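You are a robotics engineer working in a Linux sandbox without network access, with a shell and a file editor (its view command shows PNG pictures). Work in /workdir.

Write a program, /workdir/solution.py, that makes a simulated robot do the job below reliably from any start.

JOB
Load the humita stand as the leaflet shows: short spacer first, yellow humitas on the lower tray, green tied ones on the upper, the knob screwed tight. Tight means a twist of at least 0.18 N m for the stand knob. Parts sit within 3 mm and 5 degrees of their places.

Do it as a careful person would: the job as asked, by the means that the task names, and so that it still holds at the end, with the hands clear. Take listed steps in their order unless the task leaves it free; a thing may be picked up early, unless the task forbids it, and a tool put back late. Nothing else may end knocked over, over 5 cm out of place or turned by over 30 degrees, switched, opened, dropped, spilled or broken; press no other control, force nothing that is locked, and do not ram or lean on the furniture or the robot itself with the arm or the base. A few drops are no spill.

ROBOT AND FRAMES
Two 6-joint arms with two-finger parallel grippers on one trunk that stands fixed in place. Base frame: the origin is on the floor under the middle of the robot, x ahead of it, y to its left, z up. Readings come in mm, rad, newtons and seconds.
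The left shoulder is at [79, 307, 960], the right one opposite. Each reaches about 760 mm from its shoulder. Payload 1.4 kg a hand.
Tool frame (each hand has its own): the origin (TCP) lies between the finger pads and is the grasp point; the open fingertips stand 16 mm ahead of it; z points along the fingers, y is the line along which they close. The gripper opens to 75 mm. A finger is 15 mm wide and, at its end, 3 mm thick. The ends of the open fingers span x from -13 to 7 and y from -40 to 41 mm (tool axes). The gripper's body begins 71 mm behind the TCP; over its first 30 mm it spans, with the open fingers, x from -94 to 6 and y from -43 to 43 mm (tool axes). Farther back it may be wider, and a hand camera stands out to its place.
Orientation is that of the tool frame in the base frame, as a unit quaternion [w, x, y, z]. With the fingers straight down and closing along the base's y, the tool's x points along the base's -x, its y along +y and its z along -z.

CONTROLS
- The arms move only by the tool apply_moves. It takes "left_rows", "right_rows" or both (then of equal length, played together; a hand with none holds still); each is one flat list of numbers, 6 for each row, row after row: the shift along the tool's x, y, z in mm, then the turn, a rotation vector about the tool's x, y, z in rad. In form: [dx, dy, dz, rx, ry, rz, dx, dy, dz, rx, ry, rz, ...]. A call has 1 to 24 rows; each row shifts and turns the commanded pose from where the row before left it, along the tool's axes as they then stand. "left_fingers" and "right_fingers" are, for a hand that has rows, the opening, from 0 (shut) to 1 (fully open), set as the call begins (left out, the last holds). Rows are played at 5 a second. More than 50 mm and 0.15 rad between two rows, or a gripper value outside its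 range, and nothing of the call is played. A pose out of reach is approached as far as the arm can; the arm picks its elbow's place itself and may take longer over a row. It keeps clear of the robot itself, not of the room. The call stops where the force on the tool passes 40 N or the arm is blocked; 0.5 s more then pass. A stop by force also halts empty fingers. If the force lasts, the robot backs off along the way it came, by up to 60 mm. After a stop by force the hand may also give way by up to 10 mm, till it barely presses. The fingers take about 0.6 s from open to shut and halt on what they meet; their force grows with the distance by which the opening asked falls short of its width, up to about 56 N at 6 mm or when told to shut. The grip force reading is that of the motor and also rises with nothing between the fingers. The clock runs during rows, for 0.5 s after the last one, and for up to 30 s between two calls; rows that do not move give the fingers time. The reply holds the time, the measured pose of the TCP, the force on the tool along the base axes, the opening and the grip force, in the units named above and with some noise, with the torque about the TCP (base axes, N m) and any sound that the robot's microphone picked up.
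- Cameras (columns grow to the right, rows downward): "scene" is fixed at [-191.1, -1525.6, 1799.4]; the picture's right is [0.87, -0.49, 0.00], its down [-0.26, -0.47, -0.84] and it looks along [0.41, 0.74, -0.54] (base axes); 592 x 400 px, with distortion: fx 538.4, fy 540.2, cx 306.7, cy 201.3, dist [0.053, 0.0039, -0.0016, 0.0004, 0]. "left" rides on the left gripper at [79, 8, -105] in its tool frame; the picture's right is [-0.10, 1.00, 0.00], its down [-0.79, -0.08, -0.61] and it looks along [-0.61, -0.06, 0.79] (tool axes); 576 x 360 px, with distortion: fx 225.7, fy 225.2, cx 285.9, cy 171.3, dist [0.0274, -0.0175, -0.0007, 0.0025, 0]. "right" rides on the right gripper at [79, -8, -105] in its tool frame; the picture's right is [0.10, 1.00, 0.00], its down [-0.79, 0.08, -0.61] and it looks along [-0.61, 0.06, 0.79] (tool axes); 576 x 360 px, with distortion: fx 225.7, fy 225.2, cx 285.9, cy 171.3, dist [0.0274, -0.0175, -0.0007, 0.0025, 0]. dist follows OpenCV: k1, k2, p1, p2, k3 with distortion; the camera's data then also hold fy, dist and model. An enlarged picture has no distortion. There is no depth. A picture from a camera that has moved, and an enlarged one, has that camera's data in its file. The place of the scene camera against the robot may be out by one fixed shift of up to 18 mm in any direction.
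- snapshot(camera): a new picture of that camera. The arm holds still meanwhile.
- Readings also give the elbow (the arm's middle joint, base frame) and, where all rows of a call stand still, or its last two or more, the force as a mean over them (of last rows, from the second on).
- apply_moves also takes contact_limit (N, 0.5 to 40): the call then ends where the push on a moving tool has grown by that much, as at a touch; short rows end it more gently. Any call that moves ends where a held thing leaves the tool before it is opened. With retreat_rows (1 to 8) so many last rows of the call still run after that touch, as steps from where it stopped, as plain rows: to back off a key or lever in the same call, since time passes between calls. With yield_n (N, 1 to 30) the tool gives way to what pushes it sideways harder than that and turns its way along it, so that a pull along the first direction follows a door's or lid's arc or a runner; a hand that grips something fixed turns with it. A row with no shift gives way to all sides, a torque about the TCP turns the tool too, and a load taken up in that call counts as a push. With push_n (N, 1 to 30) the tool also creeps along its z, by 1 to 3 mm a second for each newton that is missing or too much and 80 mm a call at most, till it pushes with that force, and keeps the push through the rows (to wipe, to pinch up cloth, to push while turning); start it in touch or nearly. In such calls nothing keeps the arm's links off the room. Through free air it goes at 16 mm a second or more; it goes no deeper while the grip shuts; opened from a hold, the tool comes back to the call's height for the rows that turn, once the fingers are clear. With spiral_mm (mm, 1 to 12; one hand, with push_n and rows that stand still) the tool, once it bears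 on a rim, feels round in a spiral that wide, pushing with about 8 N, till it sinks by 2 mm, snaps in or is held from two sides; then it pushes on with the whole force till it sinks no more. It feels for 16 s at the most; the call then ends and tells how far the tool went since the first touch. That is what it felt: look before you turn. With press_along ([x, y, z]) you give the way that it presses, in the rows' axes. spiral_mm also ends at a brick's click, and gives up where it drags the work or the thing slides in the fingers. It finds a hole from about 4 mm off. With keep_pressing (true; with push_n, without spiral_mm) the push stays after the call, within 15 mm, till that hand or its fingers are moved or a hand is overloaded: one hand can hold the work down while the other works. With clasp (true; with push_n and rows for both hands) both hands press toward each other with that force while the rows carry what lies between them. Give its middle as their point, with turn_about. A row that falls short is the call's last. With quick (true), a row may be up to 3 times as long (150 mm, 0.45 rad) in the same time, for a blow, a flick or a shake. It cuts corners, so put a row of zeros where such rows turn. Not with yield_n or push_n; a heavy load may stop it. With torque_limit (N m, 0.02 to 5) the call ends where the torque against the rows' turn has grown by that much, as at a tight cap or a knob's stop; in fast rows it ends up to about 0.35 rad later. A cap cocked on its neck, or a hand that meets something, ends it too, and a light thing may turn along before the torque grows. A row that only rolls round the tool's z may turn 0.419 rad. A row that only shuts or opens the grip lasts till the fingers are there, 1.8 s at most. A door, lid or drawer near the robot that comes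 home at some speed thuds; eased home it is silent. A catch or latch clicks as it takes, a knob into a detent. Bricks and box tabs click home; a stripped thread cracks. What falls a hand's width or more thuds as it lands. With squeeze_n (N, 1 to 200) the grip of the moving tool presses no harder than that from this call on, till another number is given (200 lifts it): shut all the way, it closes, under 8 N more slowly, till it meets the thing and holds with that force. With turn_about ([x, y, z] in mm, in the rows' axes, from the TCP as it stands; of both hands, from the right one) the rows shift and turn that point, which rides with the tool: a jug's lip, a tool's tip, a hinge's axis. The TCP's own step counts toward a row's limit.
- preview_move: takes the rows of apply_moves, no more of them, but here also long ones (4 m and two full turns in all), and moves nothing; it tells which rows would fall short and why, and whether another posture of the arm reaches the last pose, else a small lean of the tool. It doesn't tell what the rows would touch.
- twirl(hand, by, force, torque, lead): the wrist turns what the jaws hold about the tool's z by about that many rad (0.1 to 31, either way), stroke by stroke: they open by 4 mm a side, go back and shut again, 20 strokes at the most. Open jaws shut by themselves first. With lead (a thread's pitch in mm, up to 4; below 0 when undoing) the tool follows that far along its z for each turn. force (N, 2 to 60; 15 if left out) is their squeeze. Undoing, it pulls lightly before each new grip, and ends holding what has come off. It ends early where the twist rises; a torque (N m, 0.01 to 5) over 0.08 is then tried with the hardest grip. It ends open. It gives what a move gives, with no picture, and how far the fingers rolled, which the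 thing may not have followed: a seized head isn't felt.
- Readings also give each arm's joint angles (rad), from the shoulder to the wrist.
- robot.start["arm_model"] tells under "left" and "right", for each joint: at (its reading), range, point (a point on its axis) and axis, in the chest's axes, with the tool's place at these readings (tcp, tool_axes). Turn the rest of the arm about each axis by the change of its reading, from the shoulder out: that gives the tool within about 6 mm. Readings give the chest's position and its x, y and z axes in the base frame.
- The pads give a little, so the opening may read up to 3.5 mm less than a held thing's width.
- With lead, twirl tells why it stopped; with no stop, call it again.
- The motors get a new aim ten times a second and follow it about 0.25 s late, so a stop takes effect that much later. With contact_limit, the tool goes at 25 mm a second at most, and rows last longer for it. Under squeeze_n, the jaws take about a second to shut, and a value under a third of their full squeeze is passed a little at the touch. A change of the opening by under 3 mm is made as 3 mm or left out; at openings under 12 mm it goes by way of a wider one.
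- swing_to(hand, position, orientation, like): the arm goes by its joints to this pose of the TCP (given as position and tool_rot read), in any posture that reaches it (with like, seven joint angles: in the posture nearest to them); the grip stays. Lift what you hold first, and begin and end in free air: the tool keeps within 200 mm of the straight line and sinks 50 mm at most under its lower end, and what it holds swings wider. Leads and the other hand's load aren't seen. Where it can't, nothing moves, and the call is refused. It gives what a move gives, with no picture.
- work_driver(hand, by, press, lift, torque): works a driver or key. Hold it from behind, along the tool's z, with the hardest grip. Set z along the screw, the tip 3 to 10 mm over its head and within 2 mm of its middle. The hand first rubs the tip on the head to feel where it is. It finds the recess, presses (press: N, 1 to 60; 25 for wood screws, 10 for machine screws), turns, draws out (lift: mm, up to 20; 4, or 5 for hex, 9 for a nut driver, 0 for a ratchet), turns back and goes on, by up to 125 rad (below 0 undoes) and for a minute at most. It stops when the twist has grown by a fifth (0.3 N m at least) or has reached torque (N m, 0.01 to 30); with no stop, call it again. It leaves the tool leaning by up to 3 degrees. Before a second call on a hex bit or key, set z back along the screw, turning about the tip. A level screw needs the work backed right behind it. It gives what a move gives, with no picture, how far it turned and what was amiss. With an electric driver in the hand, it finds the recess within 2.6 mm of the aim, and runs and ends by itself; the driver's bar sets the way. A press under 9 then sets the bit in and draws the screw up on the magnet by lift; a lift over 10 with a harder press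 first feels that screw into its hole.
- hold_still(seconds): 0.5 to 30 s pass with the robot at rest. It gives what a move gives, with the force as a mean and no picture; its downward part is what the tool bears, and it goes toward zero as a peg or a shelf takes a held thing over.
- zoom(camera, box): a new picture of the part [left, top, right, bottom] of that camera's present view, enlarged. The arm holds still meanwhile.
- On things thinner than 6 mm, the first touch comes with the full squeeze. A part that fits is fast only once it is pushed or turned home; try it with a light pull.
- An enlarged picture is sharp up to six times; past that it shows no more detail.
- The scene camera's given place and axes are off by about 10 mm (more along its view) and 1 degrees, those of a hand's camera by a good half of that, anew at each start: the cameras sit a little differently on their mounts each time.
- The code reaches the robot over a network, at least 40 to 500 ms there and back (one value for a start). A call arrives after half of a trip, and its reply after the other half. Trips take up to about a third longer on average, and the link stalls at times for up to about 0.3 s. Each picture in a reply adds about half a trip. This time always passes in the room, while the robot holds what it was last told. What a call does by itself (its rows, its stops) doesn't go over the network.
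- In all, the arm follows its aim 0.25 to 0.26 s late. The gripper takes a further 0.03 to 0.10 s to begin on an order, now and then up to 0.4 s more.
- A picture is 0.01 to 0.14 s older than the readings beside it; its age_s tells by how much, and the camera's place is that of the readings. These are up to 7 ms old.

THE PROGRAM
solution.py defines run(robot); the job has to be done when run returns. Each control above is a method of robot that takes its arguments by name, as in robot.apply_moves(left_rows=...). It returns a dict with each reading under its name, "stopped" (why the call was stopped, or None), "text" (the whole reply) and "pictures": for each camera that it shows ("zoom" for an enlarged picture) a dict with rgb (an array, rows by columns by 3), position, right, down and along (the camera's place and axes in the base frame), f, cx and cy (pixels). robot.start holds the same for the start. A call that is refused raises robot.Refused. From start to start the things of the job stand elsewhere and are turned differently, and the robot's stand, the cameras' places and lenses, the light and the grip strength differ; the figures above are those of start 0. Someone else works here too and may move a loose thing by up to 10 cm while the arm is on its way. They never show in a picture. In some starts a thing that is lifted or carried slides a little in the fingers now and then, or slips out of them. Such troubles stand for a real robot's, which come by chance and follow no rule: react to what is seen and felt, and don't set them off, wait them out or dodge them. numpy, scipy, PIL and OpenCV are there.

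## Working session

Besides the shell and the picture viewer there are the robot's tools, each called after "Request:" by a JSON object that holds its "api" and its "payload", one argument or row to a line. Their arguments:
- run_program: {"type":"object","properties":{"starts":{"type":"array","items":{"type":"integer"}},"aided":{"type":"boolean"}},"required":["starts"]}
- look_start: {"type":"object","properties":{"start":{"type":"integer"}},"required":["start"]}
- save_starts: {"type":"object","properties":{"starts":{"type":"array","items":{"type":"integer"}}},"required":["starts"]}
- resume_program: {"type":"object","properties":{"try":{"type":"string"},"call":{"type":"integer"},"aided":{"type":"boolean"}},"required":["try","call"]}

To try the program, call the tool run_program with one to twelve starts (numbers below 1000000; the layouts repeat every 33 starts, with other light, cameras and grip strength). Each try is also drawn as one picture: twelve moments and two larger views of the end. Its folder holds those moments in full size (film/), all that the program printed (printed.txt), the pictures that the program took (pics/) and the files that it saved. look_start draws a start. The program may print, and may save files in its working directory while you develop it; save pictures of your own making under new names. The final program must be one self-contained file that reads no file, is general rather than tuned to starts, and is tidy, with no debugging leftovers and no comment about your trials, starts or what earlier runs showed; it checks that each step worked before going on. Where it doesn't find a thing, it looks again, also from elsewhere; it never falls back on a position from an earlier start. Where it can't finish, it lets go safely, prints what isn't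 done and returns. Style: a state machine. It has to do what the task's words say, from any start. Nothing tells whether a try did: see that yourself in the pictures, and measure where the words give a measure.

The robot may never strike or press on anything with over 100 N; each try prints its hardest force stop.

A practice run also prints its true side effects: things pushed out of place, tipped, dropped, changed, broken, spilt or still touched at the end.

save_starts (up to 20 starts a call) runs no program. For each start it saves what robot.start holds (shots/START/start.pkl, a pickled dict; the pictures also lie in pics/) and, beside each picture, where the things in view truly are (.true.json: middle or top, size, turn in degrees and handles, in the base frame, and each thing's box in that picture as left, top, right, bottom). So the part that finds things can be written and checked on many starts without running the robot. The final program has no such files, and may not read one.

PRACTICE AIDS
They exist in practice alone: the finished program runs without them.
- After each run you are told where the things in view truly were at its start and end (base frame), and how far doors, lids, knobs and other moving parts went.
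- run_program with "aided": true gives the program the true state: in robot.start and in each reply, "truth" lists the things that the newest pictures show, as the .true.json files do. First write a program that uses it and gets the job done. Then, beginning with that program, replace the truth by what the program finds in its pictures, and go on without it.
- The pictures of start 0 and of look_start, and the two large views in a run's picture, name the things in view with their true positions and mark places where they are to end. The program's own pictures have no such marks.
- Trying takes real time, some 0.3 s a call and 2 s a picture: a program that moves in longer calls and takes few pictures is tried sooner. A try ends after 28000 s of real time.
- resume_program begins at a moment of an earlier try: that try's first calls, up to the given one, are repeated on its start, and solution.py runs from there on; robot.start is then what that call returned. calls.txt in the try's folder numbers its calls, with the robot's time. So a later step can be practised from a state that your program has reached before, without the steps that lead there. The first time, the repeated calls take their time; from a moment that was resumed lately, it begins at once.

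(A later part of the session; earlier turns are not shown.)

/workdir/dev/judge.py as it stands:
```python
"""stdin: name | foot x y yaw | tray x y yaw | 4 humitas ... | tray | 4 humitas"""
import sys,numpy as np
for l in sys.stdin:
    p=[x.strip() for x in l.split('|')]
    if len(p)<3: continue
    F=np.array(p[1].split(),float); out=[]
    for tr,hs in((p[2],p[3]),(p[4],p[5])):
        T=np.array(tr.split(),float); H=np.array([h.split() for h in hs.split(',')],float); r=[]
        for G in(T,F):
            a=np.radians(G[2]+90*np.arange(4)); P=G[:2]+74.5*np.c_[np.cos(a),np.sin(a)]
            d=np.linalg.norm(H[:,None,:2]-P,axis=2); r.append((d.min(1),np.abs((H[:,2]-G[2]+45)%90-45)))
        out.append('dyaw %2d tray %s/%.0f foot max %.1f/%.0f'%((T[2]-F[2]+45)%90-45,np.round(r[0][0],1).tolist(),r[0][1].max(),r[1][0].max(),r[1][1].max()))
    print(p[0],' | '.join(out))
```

Request:
{"api": "run_program", "payload": {
  "starts": [108,109,110,111,113,115,122,124,125,126,127,128]
}}

```text
start 108: the program ran to its end; ended at 1784 s after 930 calls; force stops 0; side effects: none; picture: runs/036_start108/film.png
truly, at the start (base frame, mm): steamer stand foot middle [603.0, -173.0, 813.0], turned -80.0 degrees; short spacer middle [548.0, -35.0, 751.0], turned -87.0 degrees; steamer tray middle [587.0, 165.0, 755.0], turned -100.0 degrees; cheese humita middle [364.0, -14.0, 758.0], turned 3.0 degrees; cheese humita middle [363.0, 64.0, 758.0], turned -4.0 degrees; cheese humita middle [363.0, 142.0, 758.0], turned 2.0 degrees; cheese humita middle [355.0, 331.0, 752.0], turned 93.0 degrees; long spacer middle [491.0, -141.0, 758.0], turned -12.0 degrees; steamer tray middle [598.0, -402.0, 755.0], turned -176.0 degrees; sweet humita middle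 [406.0, -207.0, 758.0], turned -74.0 degrees; sweet humita middle [366.0, -334.0, 758.0], turned 0.0 degrees; sweet humita middle [328.0, -458.0, 758.0], turned -56.0 degrees; sweet humita middle [401.0, -575.0, 752.0], turned 41.0 degrees; stand knob middle [462.0, -67.0, 756.0], turned 47.0 degrees; sweet humita board middle [369.0, -373.0, 743.0], turned -86.0 degrees; cheese humita board middle [363.0, 103.0, 743.0], turned -90.0 degrees
truly, at the end (base frame, mm): steamer stand foot middle [477.0, -169.0, 813.0], turned -116.0 degrees; short spacer middle [477.0, -168.0, 765.0], turned -87.0 degrees; steamer tray middle [476.0, -168.0, 857.0], turned -116.0 degrees; cheese humita middle [544.0, -201.0, 791.0], turned 65.0 degrees; cheese humita middle [509.0, -102.0, 791.0], turned -25.0 degrees; cheese humita middle [445.0, -236.0, 791.0], turned -25.0 degrees; cheese humita middle [408.0, -137.0, 791.0], turned -116.0 degrees; steamer tray middle [477.0, -168.0, 791.0], turned -115.0 degrees; sweet humita middle [509.0, -102.0, 857.0], turned -26.0 degrees; sweet humita middle [409.0, -136.0, 857.0], turned 65.0 degrees; sweet humita middle [542.0, -200.0, 857.0], turned 64.0 degrees; sweet humita middle [443.0, -236.0, 857.0], turned -26.0 degrees; stand knob middle [477.0, -169.0, 888.0], turned 136.0 degrees; sweet humita board middle [369.0, -373.0, 743.0], turned -86.0 degrees

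start 109: the program ran to its end; ended at 1503 s after 778 calls; force stops 0; side effects: none; picture: runs/036_start109/film.png
truly, at the start (base frame, mm): steamer stand foot middle [588.0, -37.0, 813.0], turned 40.0 degrees; short spacer middle [277.0, 64.0, 751.0], turned -133.0 degrees; steamer tray middle [572.0, 350.0, 755.0], turned -80.0 degrees; cheese humita middle [410.0, 125.0, 757.0], turned 154.0 degrees; cheese humita middle [335.0, 234.0, 758.0], turned 21.0 degrees; cheese humita middle [362.0, 334.0, 758.0], turned 2.0 degrees; cheese humita middle [358.0, 439.0, 758.0], turned 140.0 degrees; long spacer middle [301.0, 15.0, 758.0], turned -12.0 degrees; steamer tray middle [606.0, -323.0, 755.0], turned -173.0 degrees; sweet humita middle [365.0, -106.0, 758.0], turned 2.0 degrees; sweet humita middle [364.0, -184.0, 758.0], turned -5.0 degrees; sweet humita middle [321.0, -271.0, 758.0], turned -137.0 degrees; sweet humita middle [308.0, -396.0, 757.0], turned -86.0 degrees; stand knob middle [371.0, -13.0, 756.0], turned -12.0 degrees; sweet humita board middle [364.0, -223.0, 743.0], turned -91.0 degrees; cheese humita board middle [362.0, 295.0, 743.0], turned -90.0 degrees
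truly, at the end (base frame, mm): steamer stand foot middle [482.0, 96.0, 813.0], turned 49.0 degrees; short spacer middle [482.0, 96.0, 765.0], turned -99.0 degrees; steamer tray middle [481.0, 96.0, 857.0], turned -132.0 degrees; cheese humita middle [432.0, 41.0, 791.0], turned 139.0 degrees; cheese humita middle [538.0, 46.0, 791.0], turned 49.0 degrees; cheese humita middle [529.0, 153.0, 791.0], turned -41.0 degrees; cheese humita middle [424.0, 145.0, 791.0], turned -131.0 degrees; long spacer middle [481.0, 97.0, 824.0], turned 21.0 degrees; steamer tray middle [482.0, 96.0, 791.0], turned -131.0 degrees; sweet humita middle [538.0, 47.0, 857.0], turned 48.0 degrees; sweet humita middle [530.0, 152.0, 857.0], turned -42.0 degrees; sweet humita middle [433.0, 40.0, 857.0], turned -42.0 degrees; sweet humita middle [425.0, 146.0, 857.0], turned 48.0 degrees; stand knob middle [482.0, 96.0, 888.0], turned 4.0 degrees; cheese humita board middle [362.0, 295.0, 743.0], turned -90.0 degrees; sweet humita board middle [364.0, -223.0, 743.0], turned -90.0 degrees

start 110: the program ran to its end; ended at 1410 s after 735 calls; force stops 0; side effects: none; picture: runs/036_start110/film.png
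truly, at the start (base frame, mm): steamer stand foot middle [571.0, 50.0, 813.0], turned -84.0 degrees; short spacer middle [349.0, 88.0, 751.0], turned 168.0 degrees; steamer tray middle [528.0, 442.0, 755.0], turned 2.0 degrees; cheese humita middle [277.0, 106.0, 756.0], turned -119.0 degrees; cheese humita middle [327.0, 260.0, 758.0], turned -4.0 degrees; cheese humita middle [507.0, 233.0, 752.0], turned -141.0 degrees; cheese humita middle [331.0, 445.0, 758.0], turned 77.0 degrees; long spacer middle [267.0, 21.0, 758.0], turned 121.0 degrees; steamer tray middle [543.0, -346.0, 755.0], turned -92.0 degrees; sweet humita middle [413.0, -81.0, 752.0], turned -89.0 degrees; sweet humita middle [305.0, -162.0, 758.0], turned 65.0 degrees; sweet humita middle [529.0, -94.0, 752.0], turned 176.0 degrees; sweet humita middle [322.0, -420.0, 752.0], turned 19.0 degrees; stand knob middle [416.0, 113.0, 756.0], turned -97.0 degrees; cheese humita board middle [327.0, 299.0, 743.0], turned -90.0 degrees; sweet humita board middle [305.0, -177.0, 743.0], turned -88.0 degrees
truly, at the end (base frame, mm): steamer stand foot middle [439.0, -47.0, 813.0], turned -97.0 degrees; short spacer middle [440.0, -47.0, 765.0], turned 164.0 degrees; steamer tray middle [439.0, -47.0, 791.0], turned -97.0 degrees; cheese humita middle [513.0, -57.0, 791.0], turned -97.0 degrees; cheese humita middle [449.0, 26.0, 791.0], turned -8.0 degrees; cheese humita middle [430.0, -121.0, 791.0], turned 172.0 degrees; cheese humita middle [366.0, -37.0, 791.0], turned -97.0 degrees; long spacer middle [439.0, -46.0, 824.0], turned 100.0 degrees; steamer tray middle [439.0, -47.0, 857.0], turned -8.0 degrees; sweet humita middle [429.0, -120.0, 857.0], turned 173.0 degrees; sweet humita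 middle [365.0, -35.0, 857.0], turned 82.0 degrees; sweet humita middle [512.0, -57.0, 857.0], turned -98.0 degrees; sweet humita middle [451.0, 25.0, 857.0], turned -8.0 degrees; stand knob middle [439.0, -47.0, 888.0], turned -11.0 degrees; cheese humita board middle [327.0, 299.0, 743.0], turned -90.0 degrees; sweet humita board middle [305.0, -177.0, 743.0], turned -88.0 degrees

start 111: the program ran to its end; ended at 2506 s after 1322 calls; force stops 0; side effects: none; picture: runs/036_start111/film.png
truly, at the start (base frame, mm): steamer stand foot middle [499.0, -88.0, 813.0], turned -73.0 degrees; short spacer middle [645.0, -40.0, 751.0], turned 169.0 degrees; steamer tray middle [542.0, 214.0, 755.0], turned -90.0 degrees; cheese humita middle [310.0, 14.0, 757.0], turned 173.0 degrees; cheese humita middle [283.0, 117.0, 758.0], turned 138.0 degrees; cheese humita middle [293.0, 223.0, 758.0], turned 1.0 degrees; cheese humita middle [292.0, 336.0, 758.0], turned -61.0 degrees; long spacer middle [330.0, -121.0, 758.0], turned -127.0 degrees; steamer tray middle [555.0, -456.0, 755.0], turned -94.0 degrees; sweet humita middle [294.0, -226.0, 758.0], turned 146.0 degrees; sweet humita middle [314.0, -320.0, 758.0], turned -5.0 degrees; sweet humita middle [352.0, -407.0, 758.0], turned -52.0 degrees; sweet humita middle [295.0, -587.0, 752.0], turned 62.0 degrees; stand knob middle [453.0, -219.0, 756.0], turned 120.0 degrees; sweet humita board middle [313.0, -359.0, 743.0], turned -91.0 degrees; cheese humita board middle [292.0, 184.0, 743.0], turned -91.0 degrees
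truly, at the end (base frame, mm): steamer stand foot middle [487.0, -24.0, 813.0], turned -94.0 degrees; short spacer middle [487.0, -24.0, 765.0], turned 137.0 degrees; steamer tray middle [487.0, -24.0, 791.0], turned -94.0 degrees; cheese humita middle [480.0, -98.0, 791.0], turned 176.0 degrees; cheese humita middle [560.0, -35.0, 791.0], turned -93.0 degrees; cheese humita middle [413.0, -19.0, 791.0], turned -93.0 degrees; cheese humita middle [492.0, 50.0, 791.0], turned -4.0 degrees; long spacer middle [488.0, -24.0, 824.0], turned -131.0 degrees; steamer tray middle [487.0, -24.0, 857.0], turned -4.0 degrees; sweet humita middle [412.0, -19.0, 857.0], turned -93.0 degrees; sweet humita middle [482.0, -98.0, 857.0], turned -4.0 degrees; sweet humita middle [561.0, -29.0, 857.0], turned 86.0 degrees; sweet humita middle [493.0, 50.0, 857.0], turned 176.0 degrees; stand knob middle [487.0, -24.0, 888.0], turned -157.0 degrees; sweet humita board middle [313.0, -359.0, 743.0], turned -91.0 degrees; cheese humita board middle [292.0, 184.0, 743.0], turned -91.0 degrees

start 113: the program ran to its end; ended at 1471 s after 899 calls; force stops 0; side effects: none; picture: runs/036_start113/film.png
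truly, at the start (base frame, mm): steamer stand foot middle [544.0, -39.0, 813.0], turned 44.0 degrees; short spacer middle [577.0, 118.0, 751.0], turned -109.0 degrees; steamer tray middle [579.0, 373.0, 755.0], turned -1.0 degrees; cheese humita middle [401.0, 115.0, 758.0], turned -93.0 degrees; cheese humita middle [359.0, 231.0, 758.0], turned 0.0 degrees; cheese humita middle [487.0, 147.0, 752.0], turned -86.0 degrees; cheese humita middle [329.0, 401.0, 758.0], turned 85.0 degrees; long spacer middle [325.0, 62.0, 758.0], turned 134.0 degrees; steamer tray middle [577.0, -329.0, 755.0], turned -78.0 degrees; sweet humita middle [349.0, -106.0, 758.0], turned -130.0 degrees; sweet humita middle [361.0, -195.0, 758.0], turned -5.0 degrees; sweet humita middle [339.0, -284.0, 758.0], turned -158.0 degrees; sweet humita middle [303.0, -411.0, 757.0], turned 80.0 degrees; stand knob middle [381.0, -14.0, 756.0], turned -86.0 degrees; cheese humita board middle [356.0, 270.0, 743.0], turned -86.0 degrees; sweet humita board middle [360.0, -234.0, 743.0], turned -91.0 degrees
truly, at the end (base frame, mm): steamer stand foot middle [524.0, -78.0, 813.0], turned 28.0 degrees; short spacer middle [523.0, -79.0, 765.0], turned -113.0 degrees; steamer tray middle [523.0, -78.0, 857.0], turned -62.0 degrees; cheese humita middle [559.0, -145.0, 791.0], turned -152.0 degrees; cheese humita middle [489.0, -13.0, 791.0], turned 27.0 degrees; cheese humita middle [589.0, -43.0, 791.0], turned -63.0 degrees; cheese humita middle [458.0, -112.0, 791.0], turned -62.0 degrees; long spacer middle [524.0, -78.0, 824.0], turned 101.0 degrees; steamer tray middle [524.0, -79.0, 791.0], turned -62.0 degrees; sweet humita middle [457.0, -112.0, 857.0], turned 118.0 degrees; sweet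 humita middle [589.0, -43.0, 857.0], turned -63.0 degrees; sweet humita middle [558.0, -143.0, 857.0], turned -152.0 degrees; sweet humita middle [489.0, -12.0, 857.0], turned -152.0 degrees; stand knob middle [524.0, -78.0, 888.0], turned -62.0 degrees; cheese humita board middle [356.0, 270.0, 743.0], turned -86.0 degrees; sweet humita board middle [360.0, -234.0, 743.0], turned -91.0 degrees

start 115: the program ran to its end; ended at 1531 s after 818 calls; force stops 0; side effects: none; picture: runs/036_start115/film.png
truly, at the start (base frame, mm): steamer stand foot middle [559.0, -135.0, 813.0], turned -87.0 degrees; short spacer middle [475.0, 13.0, 751.0], turned 101.0 degrees; steamer tray middle [600.0, 288.0, 755.0], turned -82.0 degrees; cheese humita middle [638.0, -6.0, 752.0], turned 176.0 degrees; cheese humita middle [379.0, 132.0, 758.0], turned -1.0 degrees; cheese humita middle [375.0, 210.0, 758.0], turned 5.0 degrees; cheese humita middle [340.0, 340.0, 757.0], turned 172.0 degrees; long spacer middle [573.0, 62.0, 758.0], turned -48.0 degrees; steamer tray middle [602.0, -349.0, 755.0], turned -89.0 degrees; sweet humita middle [327.0, -55.0, 752.0], turned 4.0 degrees; sweet humita middle [367.0, -329.0, 758.0], turned 0.0 degrees; sweet humita middle [369.0, -544.0, 756.0], turned -155.0 degrees; sweet humita middle [411.0, -196.0, 757.0], turned 14.0 degrees; stand knob middle [410.0, -121.0, 756.0], turned -11.0 degrees; cheese humita board middle [377.0, 171.0, 743.0], turned -87.0 degrees; sweet humita board middle [370.0, -368.0, 743.0], turned -86.0 degrees
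truly, at the end (base frame, mm): steamer stand foot middle [365.0, -81.0, 813.0], turned -98.0 degrees; short spacer middle [366.0, -81.0, 765.0], turned 65.0 degrees; steamer tray middle [365.0, -81.0, 791.0], turned -98.0 degrees; cheese humita middle [292.0, -71.0, 791.0], turned 81.0 degrees; cheese humita middle [438.0, -93.0, 791.0], turned 82.0 degrees; cheese humita middle [355.0, -155.0, 791.0], turned -8.0 degrees; cheese humita middle [377.0, -9.0, 791.0], turned 171.0 degrees; long spacer middle [365.0, -81.0, 824.0], turned -72.0 degrees; steamer tray middle [365.0, -82.0, 857.0], turned -9.0 degrees; sweet humita middle [378.0, -9.0, 857.0], turned -8.0 degrees; sweet humita middle [438.0, -93.0, 857.0], turned 81.0 degrees; sweet humita middle [291.0, -70.0, 857.0], turned -99.0 degrees; sweet humita middle [354.0, -155.0, 857.0], turned -9.0 degrees; stand knob middle [365.0, -81.0, 888.0], turned 76.0 degrees; sweet humita board middle [370.0, -368.0, 743.0], turned -87.0 degrees; cheese humita board middle [377.0, 171.0, 743.0], turned -87.0 degrees

start 122: the program ran to its end; ended at 1709 s after 785 calls; force stops 0; side effects: none; picture: runs/036_start122/film.png
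truly, at the start (base frame, mm): steamer stand foot middle [636.0, 38.0, 813.0], turned 25.0 degrees; short spacer middle [361.0, 22.0, 751.0], turned -81.0 degrees; steamer tray middle [634.0, 275.0, 755.0], turned 86.0 degrees; cheese humita middle [463.0, 80.0, 758.0], turned 4.0 degrees; cheese humita middle [405.0, 191.0, 758.0], turned 0.0 degrees; cheese humita middle [423.0, 292.0, 758.0], turned 5.0 degrees; cheese humita middle [421.0, 401.0, 758.0], turned 93.0 degrees; long spacer middle [616.0, -110.0, 758.0], turned 33.0 degrees; steamer tray middle [618.0, -294.0, 755.0], turned -101.0 degrees; sweet humita middle [388.0, -106.0, 758.0], turned 29.0 degrees; sweet humita middle [406.0, -223.0, 758.0], turned -5.0 degrees; sweet humita middle [405.0, -301.0, 758.0], turned 1.0 degrees; sweet humita middle [384.0, -448.0, 756.0], turned 42.0 degrees; stand knob middle [520.0, -104.0, 756.0], turned -7.0 degrees; cheese humita board middle [403.0, 230.0, 743.0], turned -86.0 degrees; sweet humita board middle [405.0, -262.0, 743.0], turned -91.0 degrees
truly, at the end (base frame, mm): steamer stand foot middle [550.0, 82.0, 813.0], turned 16.0 degrees; short spacer middle [550.0, 82.0, 765.0], turned -67.0 degrees; steamer tray middle [550.0, 82.0, 791.0], turned 106.0 degrees; cheese humita middle [620.0, 103.0, 791.0], turned -74.0 degrees; cheese humita middle [529.0, 153.0, 791.0], turned 16.0 degrees; cheese humita middle [568.0, 11.0, 791.0], turned 16.0 degrees; cheese humita middle [477.0, 62.0, 791.0], turned -75.0 degrees; steamer tray middle [549.0, 82.0, 857.0], turned -74.0 degrees; sweet humita middle [619.0, 103.0, 857.0], turned -74.0 degrees; sweet humita middle [529.0, 153.0, 857.0], turned 16.0 degrees; sweet humita middle [570.0,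 12.0, 857.0], turned 17.0 degrees; sweet humita middle [478.0, 62.0, 857.0], turned 107.0 degrees; stand knob middle [550.0, 82.0, 888.0], turned 30.0 degrees; sweet humita board middle [405.0, -262.0, 743.0], turned -91.0 degrees; cheese humita board middle [403.0, 230.0, 743.0], turned -86.0 degrees

start 124: the program ran to its end; ended at 2015 s after 922 calls; force stops 0; side effects: none; picture: runs/036_start124/film.png
truly, at the start (base frame, mm): steamer stand foot middle [654.0, -23.0, 813.0], turned 38.0 degrees; short spacer middle [400.0, 32.0, 751.0], turned 124.0 degrees; steamer tray middle [634.0, 220.0, 755.0], turned -94.0 degrees; cheese humita middle [393.0, 96.0, 758.0], turned 169.0 degrees; cheese humita middle [415.0, 187.0, 758.0], turned -6.0 degrees; cheese humita middle [417.0, 265.0, 758.0], turned 0.0 degrees; cheese humita middle [399.0, 372.0, 758.0], turned 23.0 degrees; long spacer middle [398.0, -47.0, 758.0], turned 2.0 degrees; steamer tray middle [615.0, -343.0, 755.0], turned 94.0 degrees; sweet humita middle [410.0, -157.0, 758.0], turned -32.0 degrees; sweet humita middle [405.0, -261.0, 758.0], turned -6.0 degrees; sweet humita middle [403.0, -339.0, 758.0], turned 0.0 degrees; sweet humita middle [421.0, -536.0, 752.0], turned -51.0 degrees; stand knob middle [463.0, -71.0, 756.0], turned 178.0 degrees; sweet humita board middle [404.0, -300.0, 743.0], turned -92.0 degrees; cheese humita board middle [416.0, 226.0, 743.0], turned -92.0 degrees
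truly, at the end (base frame, mm): steamer stand foot middle [461.0, -63.0, 813.0], turned 80.0 degrees; short spacer middle [462.0, -63.0, 765.0], turned 108.0 degrees; steamer tray middle [461.0, -62.0, 791.0], turned -100.0 degrees; cheese humita middle [533.0, -76.0, 791.0], turned -100.0 degrees; cheese humita middle [388.0, -48.0, 791.0], turned -100.0 degrees; cheese humita middle [474.0, 11.0, 791.0], turned -11.0 degrees; cheese humita middle [449.0, -136.0, 791.0], turned -11.0 degrees; long spacer middle [461.0, -62.0, 824.0], turned 25.0 degrees; steamer tray middle [462.0, -62.0, 857.0], turned 80.0 degrees; sweet humita middle [535.0, -74.0, 857.0], turned 81.0 degrees; sweet humita middle [449.0, -136.0, 857.0], turned -9.0 degrees; sweet humita middle [477.0, 11.0, 857.0], turned -10.0 degrees; sweet humita middle [389.0, -48.0, 857.0], turned 79.0 degrees; stand knob middle [461.0, -63.0, 888.0], turned -128.0 degrees; sweet humita board middle [404.0, -300.0, 743.0], turned -92.0 degrees; cheese humita board middle [416.0, 226.0, 743.0], turned -92.0 degrees

start 125: the program ran to its end; ended at 1573 s after 824 calls; force stops 0; side effects: none; picture: runs/036_start125/film.png
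truly, at the start (base frame, mm): steamer stand foot middle [686.0, -98.0, 813.0], turned 6.0 degrees; short spacer middle [488.0, -187.0, 751.0], turned 76.0 degrees; steamer tray middle [686.0, 166.0, 755.0], turned -100.0 degrees; cheese humita middle [494.0, -61.0, 758.0], turned -21.0 degrees; cheese humita middle [438.0, 29.0, 758.0], turned -4.0 degrees; cheese humita middle [438.0, 107.0, 758.0], turned 2.0 degrees; cheese humita middle [469.0, 319.0, 752.0], turned -113.0 degrees; long spacer middle [400.0, -144.0, 758.0], turned 167.0 degrees; steamer tray middle [671.0, -469.0, 755.0], turned -89.0 degrees; sweet humita middle [601.0, -296.0, 752.0], turned 180.0 degrees; sweet humita middle [462.0, -356.0, 758.0], turned -4.0 degrees; sweet humita middle [417.0, -435.0, 758.0], turned 171.0 degrees; sweet humita middle [494.0, -529.0, 758.0], turned 95.0 degrees; stand knob middle [693.0, -216.0, 756.0], turned 9.0 degrees; cheese humita board middle [438.0, 68.0, 743.0], turned -90.0 degrees; sweet humita board middle [462.0, -395.0, 743.0], turned -90.0 degrees
truly, at the end (base frame, mm): steamer stand foot middle [558.0, -140.0, 813.0], turned -25.0 degrees; short spacer middle [558.0, -140.0, 765.0], turned 66.0 degrees; steamer tray middle [558.0, -140.0, 857.0], turned -115.0 degrees; cheese humita middle [624.0, -172.0, 791.0], turned 66.0 degrees; cheese humita middle [589.0, -74.0, 791.0], turned -25.0 degrees; cheese humita middle [524.0, -208.0, 791.0], turned -26.0 degrees; cheese humita middle [490.0, -108.0, 791.0], turned -115.0 degrees; long spacer middle [558.0, -140.0, 824.0], turned 171.0 degrees; steamer tray middle [557.0, -140.0, 791.0], turned -25.0 degrees; sweet humita middle [491.0, -109.0, 857.0], turned -115.0 degrees;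 sweet humita middle [625.0, -172.0, 857.0], turned 65.0 degrees; sweet humita middle [590.0, -72.0, 857.0], turned 156.0 degrees; sweet humita middle [527.0, -208.0, 857.0], turned 155.0 degrees; stand knob middle [558.0, -140.0, 888.0], turned 45.0 degrees; sweet humita board middle [462.0, -395.0, 743.0], turned -90.0 degrees

start 126: the program ran to its end; ended at 1498 s after 764 calls; force stops 0; side effects: none; picture: runs/036_start126/film.png
truly, at the start (base frame, mm): steamer stand foot middle [484.0, -138.0, 813.0], turned -96.0 degrees; short spacer middle [337.0, -167.0, 751.0], turned -113.0 degrees; steamer tray middle [535.0, 172.0, 755.0], turned -100.0 degrees; cheese humita middle [317.0, -89.0, 758.0], turned -151.0 degrees; cheese humita middle [317.0, 17.0, 758.0], turned -1.0 degrees; cheese humita middle [308.0, 333.0, 752.0], turned -153.0 degrees; cheese humita middle [274.0, 111.0, 758.0], turned -159.0 degrees; long spacer middle [513.0, -13.0, 758.0], turned -20.0 degrees; steamer tray middle [529.0, -459.0, 755.0], turned -90.0 degrees; sweet humita middle [494.0, -276.0, 752.0], turned -29.0 degrees; sweet humita middle [275.0, -392.0, 758.0], turned 58.0 degrees; sweet humita middle [309.0, -602.0, 752.0], turned 114.0 degrees; sweet humita middle [322.0, -491.0, 758.0], turned -1.0 degrees; stand knob middle [662.0, -211.0, 756.0], turned -137.0 degrees; cheese humita board middle [315.0, 56.0, 743.0], turned -87.0 degrees; sweet humita board middle [320.0, -374.0, 743.0], turned -89.0 degrees
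truly, at the end (base frame, mm): steamer stand foot middle [492.0, -29.0, 813.0], turned -95.0 degrees; short spacer middle [492.0, -29.0, 765.0], turned -89.0 degrees; steamer tray middle [492.0, -29.0, 791.0], turned -95.0 degrees; cheese humita middle [566.0, -37.0, 791.0], turned -95.0 degrees; cheese humita middle [417.0, -22.0, 791.0], turned 85.0 degrees; cheese humita middle [499.0, 44.0, 791.0], turned 174.0 degrees; cheese humita middle [484.0, -103.0, 791.0], turned 175.0 degrees; long spacer middle [492.0, -29.0, 824.0], turned -25.0 degrees; steamer tray middle [492.0, -29.0, 857.0], turned -6.0 degrees; sweet humita middle [417.0, -22.0, 857.0], turned 85.0 degrees; sweet humita middle [484.0, -103.0, 857.0], turned -5.0 degrees; sweet humita middle [565.0, -36.0, 857.0], turned -96.0 degrees; sweet humita middle [500.0, 45.0, 857.0], turned -5.0 degrees; stand knob middle [492.0, -29.0, 888.0], turned -50.0 degrees; sweet humita board middle [320.0, -374.0, 743.0], turned -89.0 degrees

start 127: the program ran to its end; ended at 1632 s after 924 calls; force stops 0; side effects: none; picture: runs/036_start127/film.png
truly, at the start (base frame, mm): steamer stand foot middle [637.0, -35.0, 813.0], turned 126.0 degrees; short spacer middle [493.0, -49.0, 751.0], turned 58.0 degrees; steamer tray middle [634.0, 242.0, 755.0], turned 78.0 degrees; cheese humita middle [402.0, 140.0, 758.0], turned -179.0 degrees; cheese humita middle [412.0, 206.0, 758.0], turned -4.0 degrees; cheese humita middle [412.0, 284.0, 758.0], turned 2.0 degrees; cheese humita middle [369.0, 380.0, 758.0], turned 31.0 degrees; long spacer middle [495.0, 28.0, 758.0], turned -177.0 degrees; steamer tray middle [644.0, -349.0, 755.0], turned 7.0 degrees; sweet humita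 middle [405.0, -142.0, 758.0], turned 8.0 degrees; sweet humita middle [412.0, -219.0, 758.0], turned 1.0 degrees; sweet humita middle [419.0, -297.0, 758.0], turned 7.0 degrees; sweet humita middle [397.0, -407.0, 758.0], turned -139.0 degrees; stand knob middle [411.0, -52.0, 756.0], turned 41.0 degrees; sweet humita board middle [415.0, -258.0, 743.0], turned -85.0 degrees; cheese humita board middle [412.0, 245.0, 743.0], turned -90.0 degrees
truly, at the end (base frame, mm): steamer stand foot middle [553.0, -98.0, 813.0], turned 70.0 degrees; short spacer middle [554.0, -99.0, 765.0], turned 53.0 degrees; steamer tray middle [553.0, -98.0, 791.0], turned 70.0 degrees; cheese humita middle [622.0, -123.0, 791.0], turned -110.0 degrees; cheese humita middle [528.0, -168.0, 791.0], turned -20.0 degrees; cheese humita middle [485.0, -74.0, 791.0], turned -110.0 degrees; cheese humita middle [578.0, -28.0, 791.0], turned -20.0 degrees; long spacer middle [554.0, -98.0, 824.0], turned 166.0 degrees; steamer tray middle [553.0, -99.0, 857.0], turned -20.0 degrees; sweet humita middle [579.0, -28.0, 857.0], turned -20.0 degrees; sweet humita middle [622.0, -124.0, 857.0], turned 70.0 degrees; sweet humita middle [527.0, -169.0, 857.0], turned -20.0 degrees; sweet humita middle [483.0, -73.0, 857.0], turned -110.0 degrees; stand knob middle [553.0, -98.0, 888.0], turned 125.0 degrees; sweet humita board middle [415.0, -258.0, 743.0], turned -85.0 degrees; cheese humita board middle [412.0, 245.0, 743.0], turned -90.0 degrees

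start 128: the program ran to its end; ended at 1624 s after 923 calls; force stops 0; side effects: none; picture: runs/036_start128/film.png
truly, at the start (base frame, mm): steamer stand foot middle [673.0, 63.0, 813.0], turned -169.0 degrees; short spacer middle [535.0, -30.0, 751.0], turned -128.0 degrees; steamer tray middle [652.0, 354.0, 755.0], turned -92.0 degrees; cheese humita middle [449.0, 204.0, 758.0], turned 165.0 degrees; cheese humita middle [419.0, 304.0, 758.0], turned -6.0 degrees; cheese humita middle [390.0, 392.0, 758.0], turned 171.0 degrees; cheese humita middle [440.0, 484.0, 758.0], turned 112.0 degrees; long spacer middle [613.0, -110.0, 758.0], turned -157.0 degrees; steamer tray middle [610.0, -288.0, 755.0], turned -95.0 degrees; sweet humita middle [386.0, -49.0, 758.0], turned 129.0 degrees; sweet humita middle [402.0, -149.0, 758.0], turned -5.0 degrees; sweet humita middle [390.0, -269.0, 758.0], turned 100.0 degrees; sweet humita middle [404.0, -464.0, 752.0], turned 99.0 degrees; stand knob middle [455.0, 77.0, 756.0], turned -150.0 degrees; cheese humita board middle [420.0, 343.0, 743.0], turned -92.0 degrees; sweet humita board middle [401.0, -188.0, 743.0], turned -91.0 degrees
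truly, at the end (base frame, mm): steamer stand foot middle [510.0, 113.0, 813.0], turned -161.0 degrees; short spacer middle [510.0, 113.0, 765.0], turned -111.0 degrees; steamer tray middle [510.0, 113.0, 857.0], turned -161.0 degrees; cheese humita middle [438.0, 91.0, 791.0], turned 108.0 degrees; cheese humita middle [580.0, 138.0, 791.0], turned -71.0 degrees; cheese humita middle [533.0, 43.0, 791.0], turned -162.0 degrees; cheese humita middle [484.0, 183.0, 791.0], turned 19.0 degrees; long spacer middle [510.0, 112.0, 824.0], turned -151.0 degrees; steamer tray middle [510.0, 113.0, 791.0], turned -71.0 degrees; sweet humita middle [580.0, 137.0, 857.0], turned 109.0 degrees; sweet humita middle [535.0, 42.0, 857.0], turned 19.0 degrees; sweet humita middle [485.0, 183.0, 857.0], turned -161.0 degrees; sweet humita middle [440.0, 89.0, 857.0], turned -71.0 degrees; stand knob middle [510.0, 113.0, 888.0], turned -100.0 degrees; cheese humita board middle [420.0, 343.0, 743.0], turned -92.0 degrees; sweet humita board middle [401.0, -188.0, 743.0], turned -91.0 degrees
```

```bash
cd /workdir; python dev/judge.py <<'EOF'
108 | 477 -169 -116 | 477 -168 -115 | 544 -201 65, 509 -102 -25, 445 -236 -25, 408 -137 -116 | 476 -168 -116 | 509 -102 -26, 409 -136 65, 542 -200 64, 443 -236 -26
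109 | 482 96 49 | 482 96 -131 | 432 41 139, 538 46 49, 529 153 -41, 424 145 -131 | 481 96 -132 | 538 47 48, 530 152 -42, 433 40 -42, 425 146 48
110 | 439 -47 -97 | 439 -47 -97 | 513 -57 -97, 449 26 -8, 430 -121 172, 366 -37 -97 | 439 -47 -8 | 429 -120 173, 365 -35 82, 512 -57 -98, 451 25 -8
111 | 487 -24 -94 | 487 -24 -94 | 480 -98 176, 560 -35 -93, 413 -19 -93, 492 50 -4 | 487 -24 -4 | 412 -19 -93, 482 -98 -4, 561 -29 86, 493 50 176
113 | 524 -78 28 | 524 -79 -62 | 559 -145 -152, 489 -13 27, 589 -43 -63, 458 -112 -62 | 523 -78 -62 | 457 -112 118, 589 -43 -63, 558 -143 -152, 489 -12 -152
115 | 365 -81 -98 | 365 -81 -98 | 292 -71 81, 438 -93 82, 355 -155 -8, 377 -9 171 | 365 -82 -9 | 378 -9 -8, 438 -93 81, 291 -70 -99, 354 -155 -9
122 | 550 82 16 | 550 82 106 | 620 103 -74, 529 153 16, 568 11 16, 477 62 -75 | 549 82 -74 | 619 103 -74, 529 153 16, 570 12 17, 478 62 107
124 | 461 -63 80 | 461 -62 -100 | 533 -76 -100, 388 -48 -100, 474 11 -11, 449 -136 -11 | 462 -62 80 | 535 -74 81, 449 -136 -9, 477 11 -10, 389 -48 79
125 | 558 -140 -25 | 557 -140 -25 | 624 -172 66, 589 -74 -25, 524 -208 -26, 490 -108 -115 | 558 -140 -115 | 491 -109 -115, 625 -172 65, 590 -72 156, 527 -208 155
126 | 492 -29 -95 | 492 -29 -95 | 566 -37 -95, 417 -22 85, 499 44 174, 484 -103 175 | 492 -29 -6 | 417 -22 85, 484 -103 -5, 565 -36 -96, 500 45 -5
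127 | 553 -98 70 | 553 -98 70 | 622 -123 -110, 528 -168 -20, 485 -74 -110, 578 -28 -20 | 553 -99 -20 | 579 -28 -20, 622 -124 70, 527 -169 -20, 483 -73 -110
128 | 510 113 -161 | 510 113 -71 | 438 91 108, 580 138 -71, 533 43 -162, 484 183 19 | 510 113 -161 | 580 137 109, 535 42 19, 485 183 -161, 440 89 -71
EOF
for s in 108 109 110 111 113 115 122 124 125 126 127 128; do echo "--- $s $(grep -c POCKET runs/036_start$s/log.txt) layings; $(grep 'seated' runs/036_start$s/log.txt | tail -1)"; grep -E "Trouble|EXC|#### end|caught|Not done" runs/036_start$s/log.txt | cut -c1-130; done
```

```text
108 dyaw  1 tray [1.6, 1.6, 0.7, 1.6]/1 foot max 2.1/1 | dyaw  0 tray [1.0, 0.7, 1.2, 1.1]/1 foot max 2.6/1
109 dyaw  0 tray [1.7, 1.1, 2.0, 1.8]/0 foot max 2.0/0 | dyaw -1 tray [1.8, 1.1, 2.0, 0.7]/0 foot max 1.4/1
110 dyaw  0 tray [0.9, 1.3, 0.1, 1.3]/1 foot max 1.3/1 | dyaw -1 tray [0.9, 1.6, 0.9, 2.4]/1 foot max 3.5/1
111 dyaw  0 tray [1.8, 6.0, 0.4, 0.4]/1 foot max 6.0/1 | dyaw  0 tray [0.7, 0.4, 0.4, 0.9]/1 foot max 0.9/1
113 dyaw  0 tray [0.2, 0.2, 1.3, 2.0]/1 foot max 1.2/1 | dyaw  0 tray [1.0, 0.2, 0.8, 1.0]/1 foot max 1.6/1
115 dyaw  0 tray [0.9, 1.8, 0.4, 2.4]/1 foot max 2.4/1 | dyaw -1 tray [1.5, 0.9, 0.5, 0.9]/1 foot max 3.2/1
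122 dyaw  0 tray [1.7, 0.8, 2.6, 1.5]/1 foot max 2.6/1 | dyaw  0 tray [1.7, 0.8, 1.7, 0.8]/1 foot max 2.7/1
124 dyaw  0 tray [1.7, 1.1, 0.4, 1.1]/1 foot max 2.1/1 | dyaw  0 tray [1.0, 0.6, 2.1, 1.1]/1 foot max 3.1/1
125 dyaw  0 tray [0.7, 1.6, 1.6, 0.7]/1 foot max 2.6/1 | dyaw  0 tray [0.7, 0.7, 0.7, 0.7]/1 foot max 0.7/1
126 dyaw  0 tray [1.5, 0.9, 1.3, 1.5]/1 foot max 1.5/1 | dyaw -1 tray [1.2, 0.2, 1.3, 0.2]/1 foot max 1.5/1
127 dyaw  0 tray [1.1, 0.5, 2.5, 0.5]/0 foot max 2.5/0 | dyaw  0 tray [1.1, 1.1, 0.5, 0.5]/0 foot max 1.1/0
128 dyaw  0 tray [2.7, 0.9, 1.3, 1.8]/1 foot max 2.7/1 | dyaw  0 tray [0.5, 0.9, 0.9, 0.5]/0 foot max 0.9/0
--- 108 8 layings;   seated 5.67 of 5.65 now +12 free 0.11 0.41 True
Trouble: the yellow humita is not in the hand
Trouble: the hand does not get to the yellow humita
Trouble: the green humita is not in the hand
  caught 789 False 16.75
  caught 795 False 15.26
#### end call 930 t=1783 real 4066 done True troubles 3
--- 109 10 layings;   seated 5.83 of 5.12 now +20 free 0.10 0.41 True
#### end call 778 t=1503 real 3541 done True troubles 0
--- 110 8 layings;   seated 5.67 of 5.44 now +8 free 0.10 0.41 True
#### end call 735 t=1410 real 3241 done True troubles 0
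--- 111 16 layings;   seated 5.63 of 5.42 now +20 free 0.11 0.45 True
Trouble: the foot is not where it was
Trouble: the short spacer sticks on the rod
Trouble: the short spacer sticks on the rod
Trouble: the tray is not in the hand
Trouble: the yellow humita is not in the hand
Trouble: the hand does not get to the yellow humita
#### end call 1322 t=2506 real 5665 done True troubles 6
--- 113 11 layings;   seated 5.90 of 5.38 now +8 free 0.11 0.38 True
#### end call 899 t=1472 real 3628 done True troubles 0
--- 115 10 layings;   seated 5.63 of 5.32 now +12 free 0.09 0.39 True
  caught 659 False 18.17
  caught 666 False 17.13
  caught 676 False 17.78
#### end call 818 t=1531 real 3549 done True troubles 0
--- 122 8 layings;   seated 5.70 of 5.56 now +20 free 0.12 0.42 True
Trouble: the short spacer is not where it was
  caught 648 False 16.36
#### end call 785 t=1708 real 4124 done True troubles 1
--- 124 10 layings;   seated 5.63 of 5.13 now +16 free 0.09 0.47 True
Trouble: the long spacer is not where it was
#### end call 922 t=2014 real 4805 done True troubles 1
--- 125 9 layings;   seated 5.77 of 5.38 now +4 free 0.10 0.40 True
#### end call 824 t=1573 real 3859 done True troubles 0
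--- 126 8 layings;   seated 5.63 of 5.57 now +20 free 0.09 0.37 True
Trouble: the green humita is not where it was
  caught 597 False 16.22
  caught 609 False 16.59
#### end call 764 t=1498 real 3422 done True troubles 1
--- 127 9 layings;   seated 5.70 of 5.59 now +12 free 0.10 0.40 True
Trouble: the hand does not get to the tray
#### end call 924 t=1632 real 3870 done True troubles 1
--- 128 9 layings;   seated 5.63 of 5.47 now +8 free 0.10 0.41 True
Trouble: the foot is not where it was
Trouble: the yellow humita is not in the hand
Trouble: the green humita is not in the hand
  caught 784 False 15.42
#### end call 923 t=1624 real 3663 done True troubles 3
```

```bash
cd /workdir && grep -nE "^==|Trouble|POCKET|pocket|release|#### .*(review|recover)" runs/036_start111/log.txt | sed 's/  */ /g; s/ humita//' | cut -c1-125 | awk '/== tray/{n++} n<2' | tail -75
```

```text
6:== foot right tilt 35 cost 0.1 from [490.8 -97.7 740. ] to [474. -40. 740.] yaw -8
12:Trouble: the foot is not where it was
13:#### call 123 t=239 real 422 cpu 24 recover
17:== foot right tilt 35 cost 0.1 from [421.1 -66.5 739.9] to [474. -40. 740.] yaw -8
25:== short spacer right tilt 40 cost 0.0 from [636.8 -52.1 740. ] to [473.1 -35.3 754. ] yaw 22
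39:Trouble: the short spacer sticks on the rod
40:#### call 205 t=406 real 775 cpu 38 recover
49:== short spacer right tilt 40 cost 0.0 from [634. -50.6 740. ] to [475.1 -35.6 754. ] yaw -7
63:Trouble: the short spacer sticks on the rod
64:#### call 277 t=553 real 1048 cpu 44 recover
73:== short spacer right tilt 45 cost 0.0 from [635.1 -48.8 739.8] to [480.6 -33.5 754. ] yaw -20
91:== tray left tilt 40 cost 0.0 from [538.1 203.6 740.6] to [479.7 -33.2 776. ] yaw -5
98:Trouble: the tray is not in the hand
99:#### call 368 t=731 real 1370 cpu 53 recover
```

```bash
cd /workdir && grep -nE "^==|Trouble|POCKET|pocket|release|#### .*(review|recover)" runs/036_start111/log.txt | sed 's/  */ /g; s/ humita//' | cut -c1-125 | sed -n '14,75p'
```

```text
99:#### call 368 t=731 real 1370 cpu 53 recover
106:== tray left tilt 40 cost 0.0 from [528.6 213.6 740.5] to [480. -33.5 776. ] yaw -4
120:== yellow right tilt 35 cost 0.7 from [277.8 111.1 746.1] to [553.5 -39.7 779.6] yaw 85
129:Trouble: the yellow is not in the hand
130:#### call 454 t=895 real 1610 cpu 60 recover
138:== yellow right tilt 35 cost 1.4 from [567.4 -28.7 777.3] to [553.8 -39.4 779.7] yaw -95
148: release [0.5 0.4 3.8] [ 0.2 -0.2 -0.1]
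151: POCKET 520 [557. -39.] [ 0.7 -1.7 -1.8] -3.67 end 5.8 share 0.82
153:== yellow right tilt 35 cost 1.4 from [557. -39.4 777.3] to [555.2 -40. 780.6] yaw -95
159:Trouble: the hand does not get to the yellow
160:#### call 533 t=1030 real 1828 cpu 66 recover
168:== yellow right tilt 50 cost 1.8 from [554.3 -39.3 778.4] to [555. -40.2 780.3] yaw 85
178: release [ 0.9 -0.6 4.3] [-0.3 0.2 0.1]
181: POCKET 596 [558. -37.] [ 3.5 -2.8 -2.4] -1.97 end 4.9 share 1.51
183:== yellow right tilt 50 cost 1.8 from [558.4 -37.1 776.7] to [555.2 -40.4 780.6] yaw 85
193: release [ 0.4 -0.3 3. ] [-0.1 -0.1 0. ]
196: POCKET 625 [558. -39.] [ 3.3 -1.9 -0.8] 0.51 end 1.7 share 1.27
198:== yellow right tilt 50 cost 1.8 from [557.5 -39.1 778.3] to [555.2 -42.2 780.4] yaw 83
212: release [0.4 1. 0.5] [ 0.6 -0.2 -0.3]
214: POCKET 661 [554. -37.] [ 4.3 1.9 -0. ] 5.99 end 0.3 share 1.56
216:== yellow right tilt 50 cost 1.8 from [554.2 -36.8 778. ] to [555.6 -41.3 779.5] yaw 83
226: release [1.2 0.5 3.5] [-0.1 -0.2 -0.1]
229: POCKET 689 [556. -44.] [ 0.8 -1.4 -1.9] -0.24 end 5.8 share 0.80
231:== yellow left tilt 15 cost 0.1 from [289.2 329.3 746.6] to [491.2 39.8 780.3] yaw 172
242: release [ 0.5 -0.9 3.9] [0. 0.1 0.2]
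245: POCKET 716 [490. 41.] [-0.8 -0.2 -0.7] 0.16 end 0.0 share 0.27
247:== yellow right tilt 5 cost 0.1 from [303.3 10.7 743.5] to [ 469.8 -106.7 779.1] yaw 172
257: release [0.8 0.3 5.2] [-0.3 0.1 0.1]
260: POCKET 745 [ 468. -106.] [-2.1 1.4 -0.2] 0.84 end 0.4 share 0.84
262:== yellow right tilt 10 cost 0.8 from [ 468. -105.8 779.7] to [ 469.9 -107.5 779.8] yaw 172
274: release [0.9 0.3 3.1] [-0.4 0.5 0.3]
277: POCKET 781 [ 469. -107.] [-0.7 -0.2 -0.4] 0.09 end 0.4 share 0.26
279:== yellow left tilt 5 cost 0.1 from [288.5 217.1 745.9] to [405.9 -23.2 779.8] yaw -98
288: release [-1.5 0.2 4.7] [0.2 0. 0.1]
291: POCKET 807 [409. -21.] [-1.6 2.6 -1.6] 1.40 end 0.7 share 1.02
293:== yellow right tilt 10 cost 0.9 from [408.8 -21.4 777.7] to [406. -22.6 779.2] yaw -98
303: release [0.5 0.3 4.3] [0.1 0.1 0. ]
306: POCKET 840 [407. -25.] [ 0.4 0.7 -0.4] 0.61 end 0.0 share 0.27
308:#### call 840 t=1536 real 2708 cpu 83 review
311: pocket 846 [556. -44.] [ 0.7 -1.1 -2.4] -0.82 end 6.8 share 0.92
313: pocket 849 [492. 42.] [ 0.8 -0.6 -0.6] 0.52 end 0.3 share 0.35
315: pocket 852 [ 469. -108.] [-0.8 -0.2 -0.5] 0.77 end 0.2 share 0.27
317: pocket 855 [407. -23.] [ 0.5 0.5 -0.4] 0.41 end 0.3 share 0.23
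321:== square left tilt 50 miss 3.16 
334:== long spacer right tilt 25 cost 0.0 from [ 321.6 -127.6 739.2] to [480.7 -33.4 806. ] yaw -4
347:== tray right tilt 40 cost 0.0 from [ 540.4 -466. 740.2] to [480.6 -33.1 842. ] yaw 86
358:== green right tilt 40 cost 0.7 from [ 339.5 -415.1 745.4] to [553.6 -38.9 845.2] yaw -94
369: release [-0.4 0.2 4.5] [ 0.1 0.1 -0.1]
371: POCKET 965 [559. -37.] [ 2. -4.5 0.2] -2.58 end 2.0 share 1.65
373:== green right tilt 45 cost 1.7 from [559. -37.5 844.5] to [554.2 -39.1 846.5] yaw -94
384: release [-0.1 0. 0.9] [-0.1 0.1 0. ]
387: POCKET 1002 [554. -40.] [0. 0.1 0.3] 0.01 end 0.4 share 0.13
389:== green right tilt 30 cost 0.4 from [ 278.8 -593.7 740.1] to [485.9 39.8 845.9] yaw 176
399: release [-0.3 0.1 4.5] [-0.4 0. -0.1]
402: POCKET 1032 [485. 41.] [-0.1 -0.7 -0.2] 0.11 end 0.9 share 0.23
404:== green right tilt 10 cost 0.0 from [ 301.7 -328.4 745.8] to [ 473.2 -108.1 846.5] yaw -5
414: release [-0.6 -0.2 4.7] [ 0.5 -0. 0.2]
417: POCKET 1060 [ 474. -108.] [ 0.6 -0.2 0.8] 0.13 end 0.6 share 0.31
419:== green right tilt 5 cost 0.1 from [ 283.2 -232.1 745.5] to [405.4 -27.3 845.5] yaw -95
429: release [0.2 0.3 5.8] [ 0.3 0.5 -0.2]
432: POCKET 1086 [407. -27.] [-1.3 0.6 -0.1] 0.53 end 0.6 share 0.48
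434:#### call 1086 t=1973 real 3702 cpu 95 review
```

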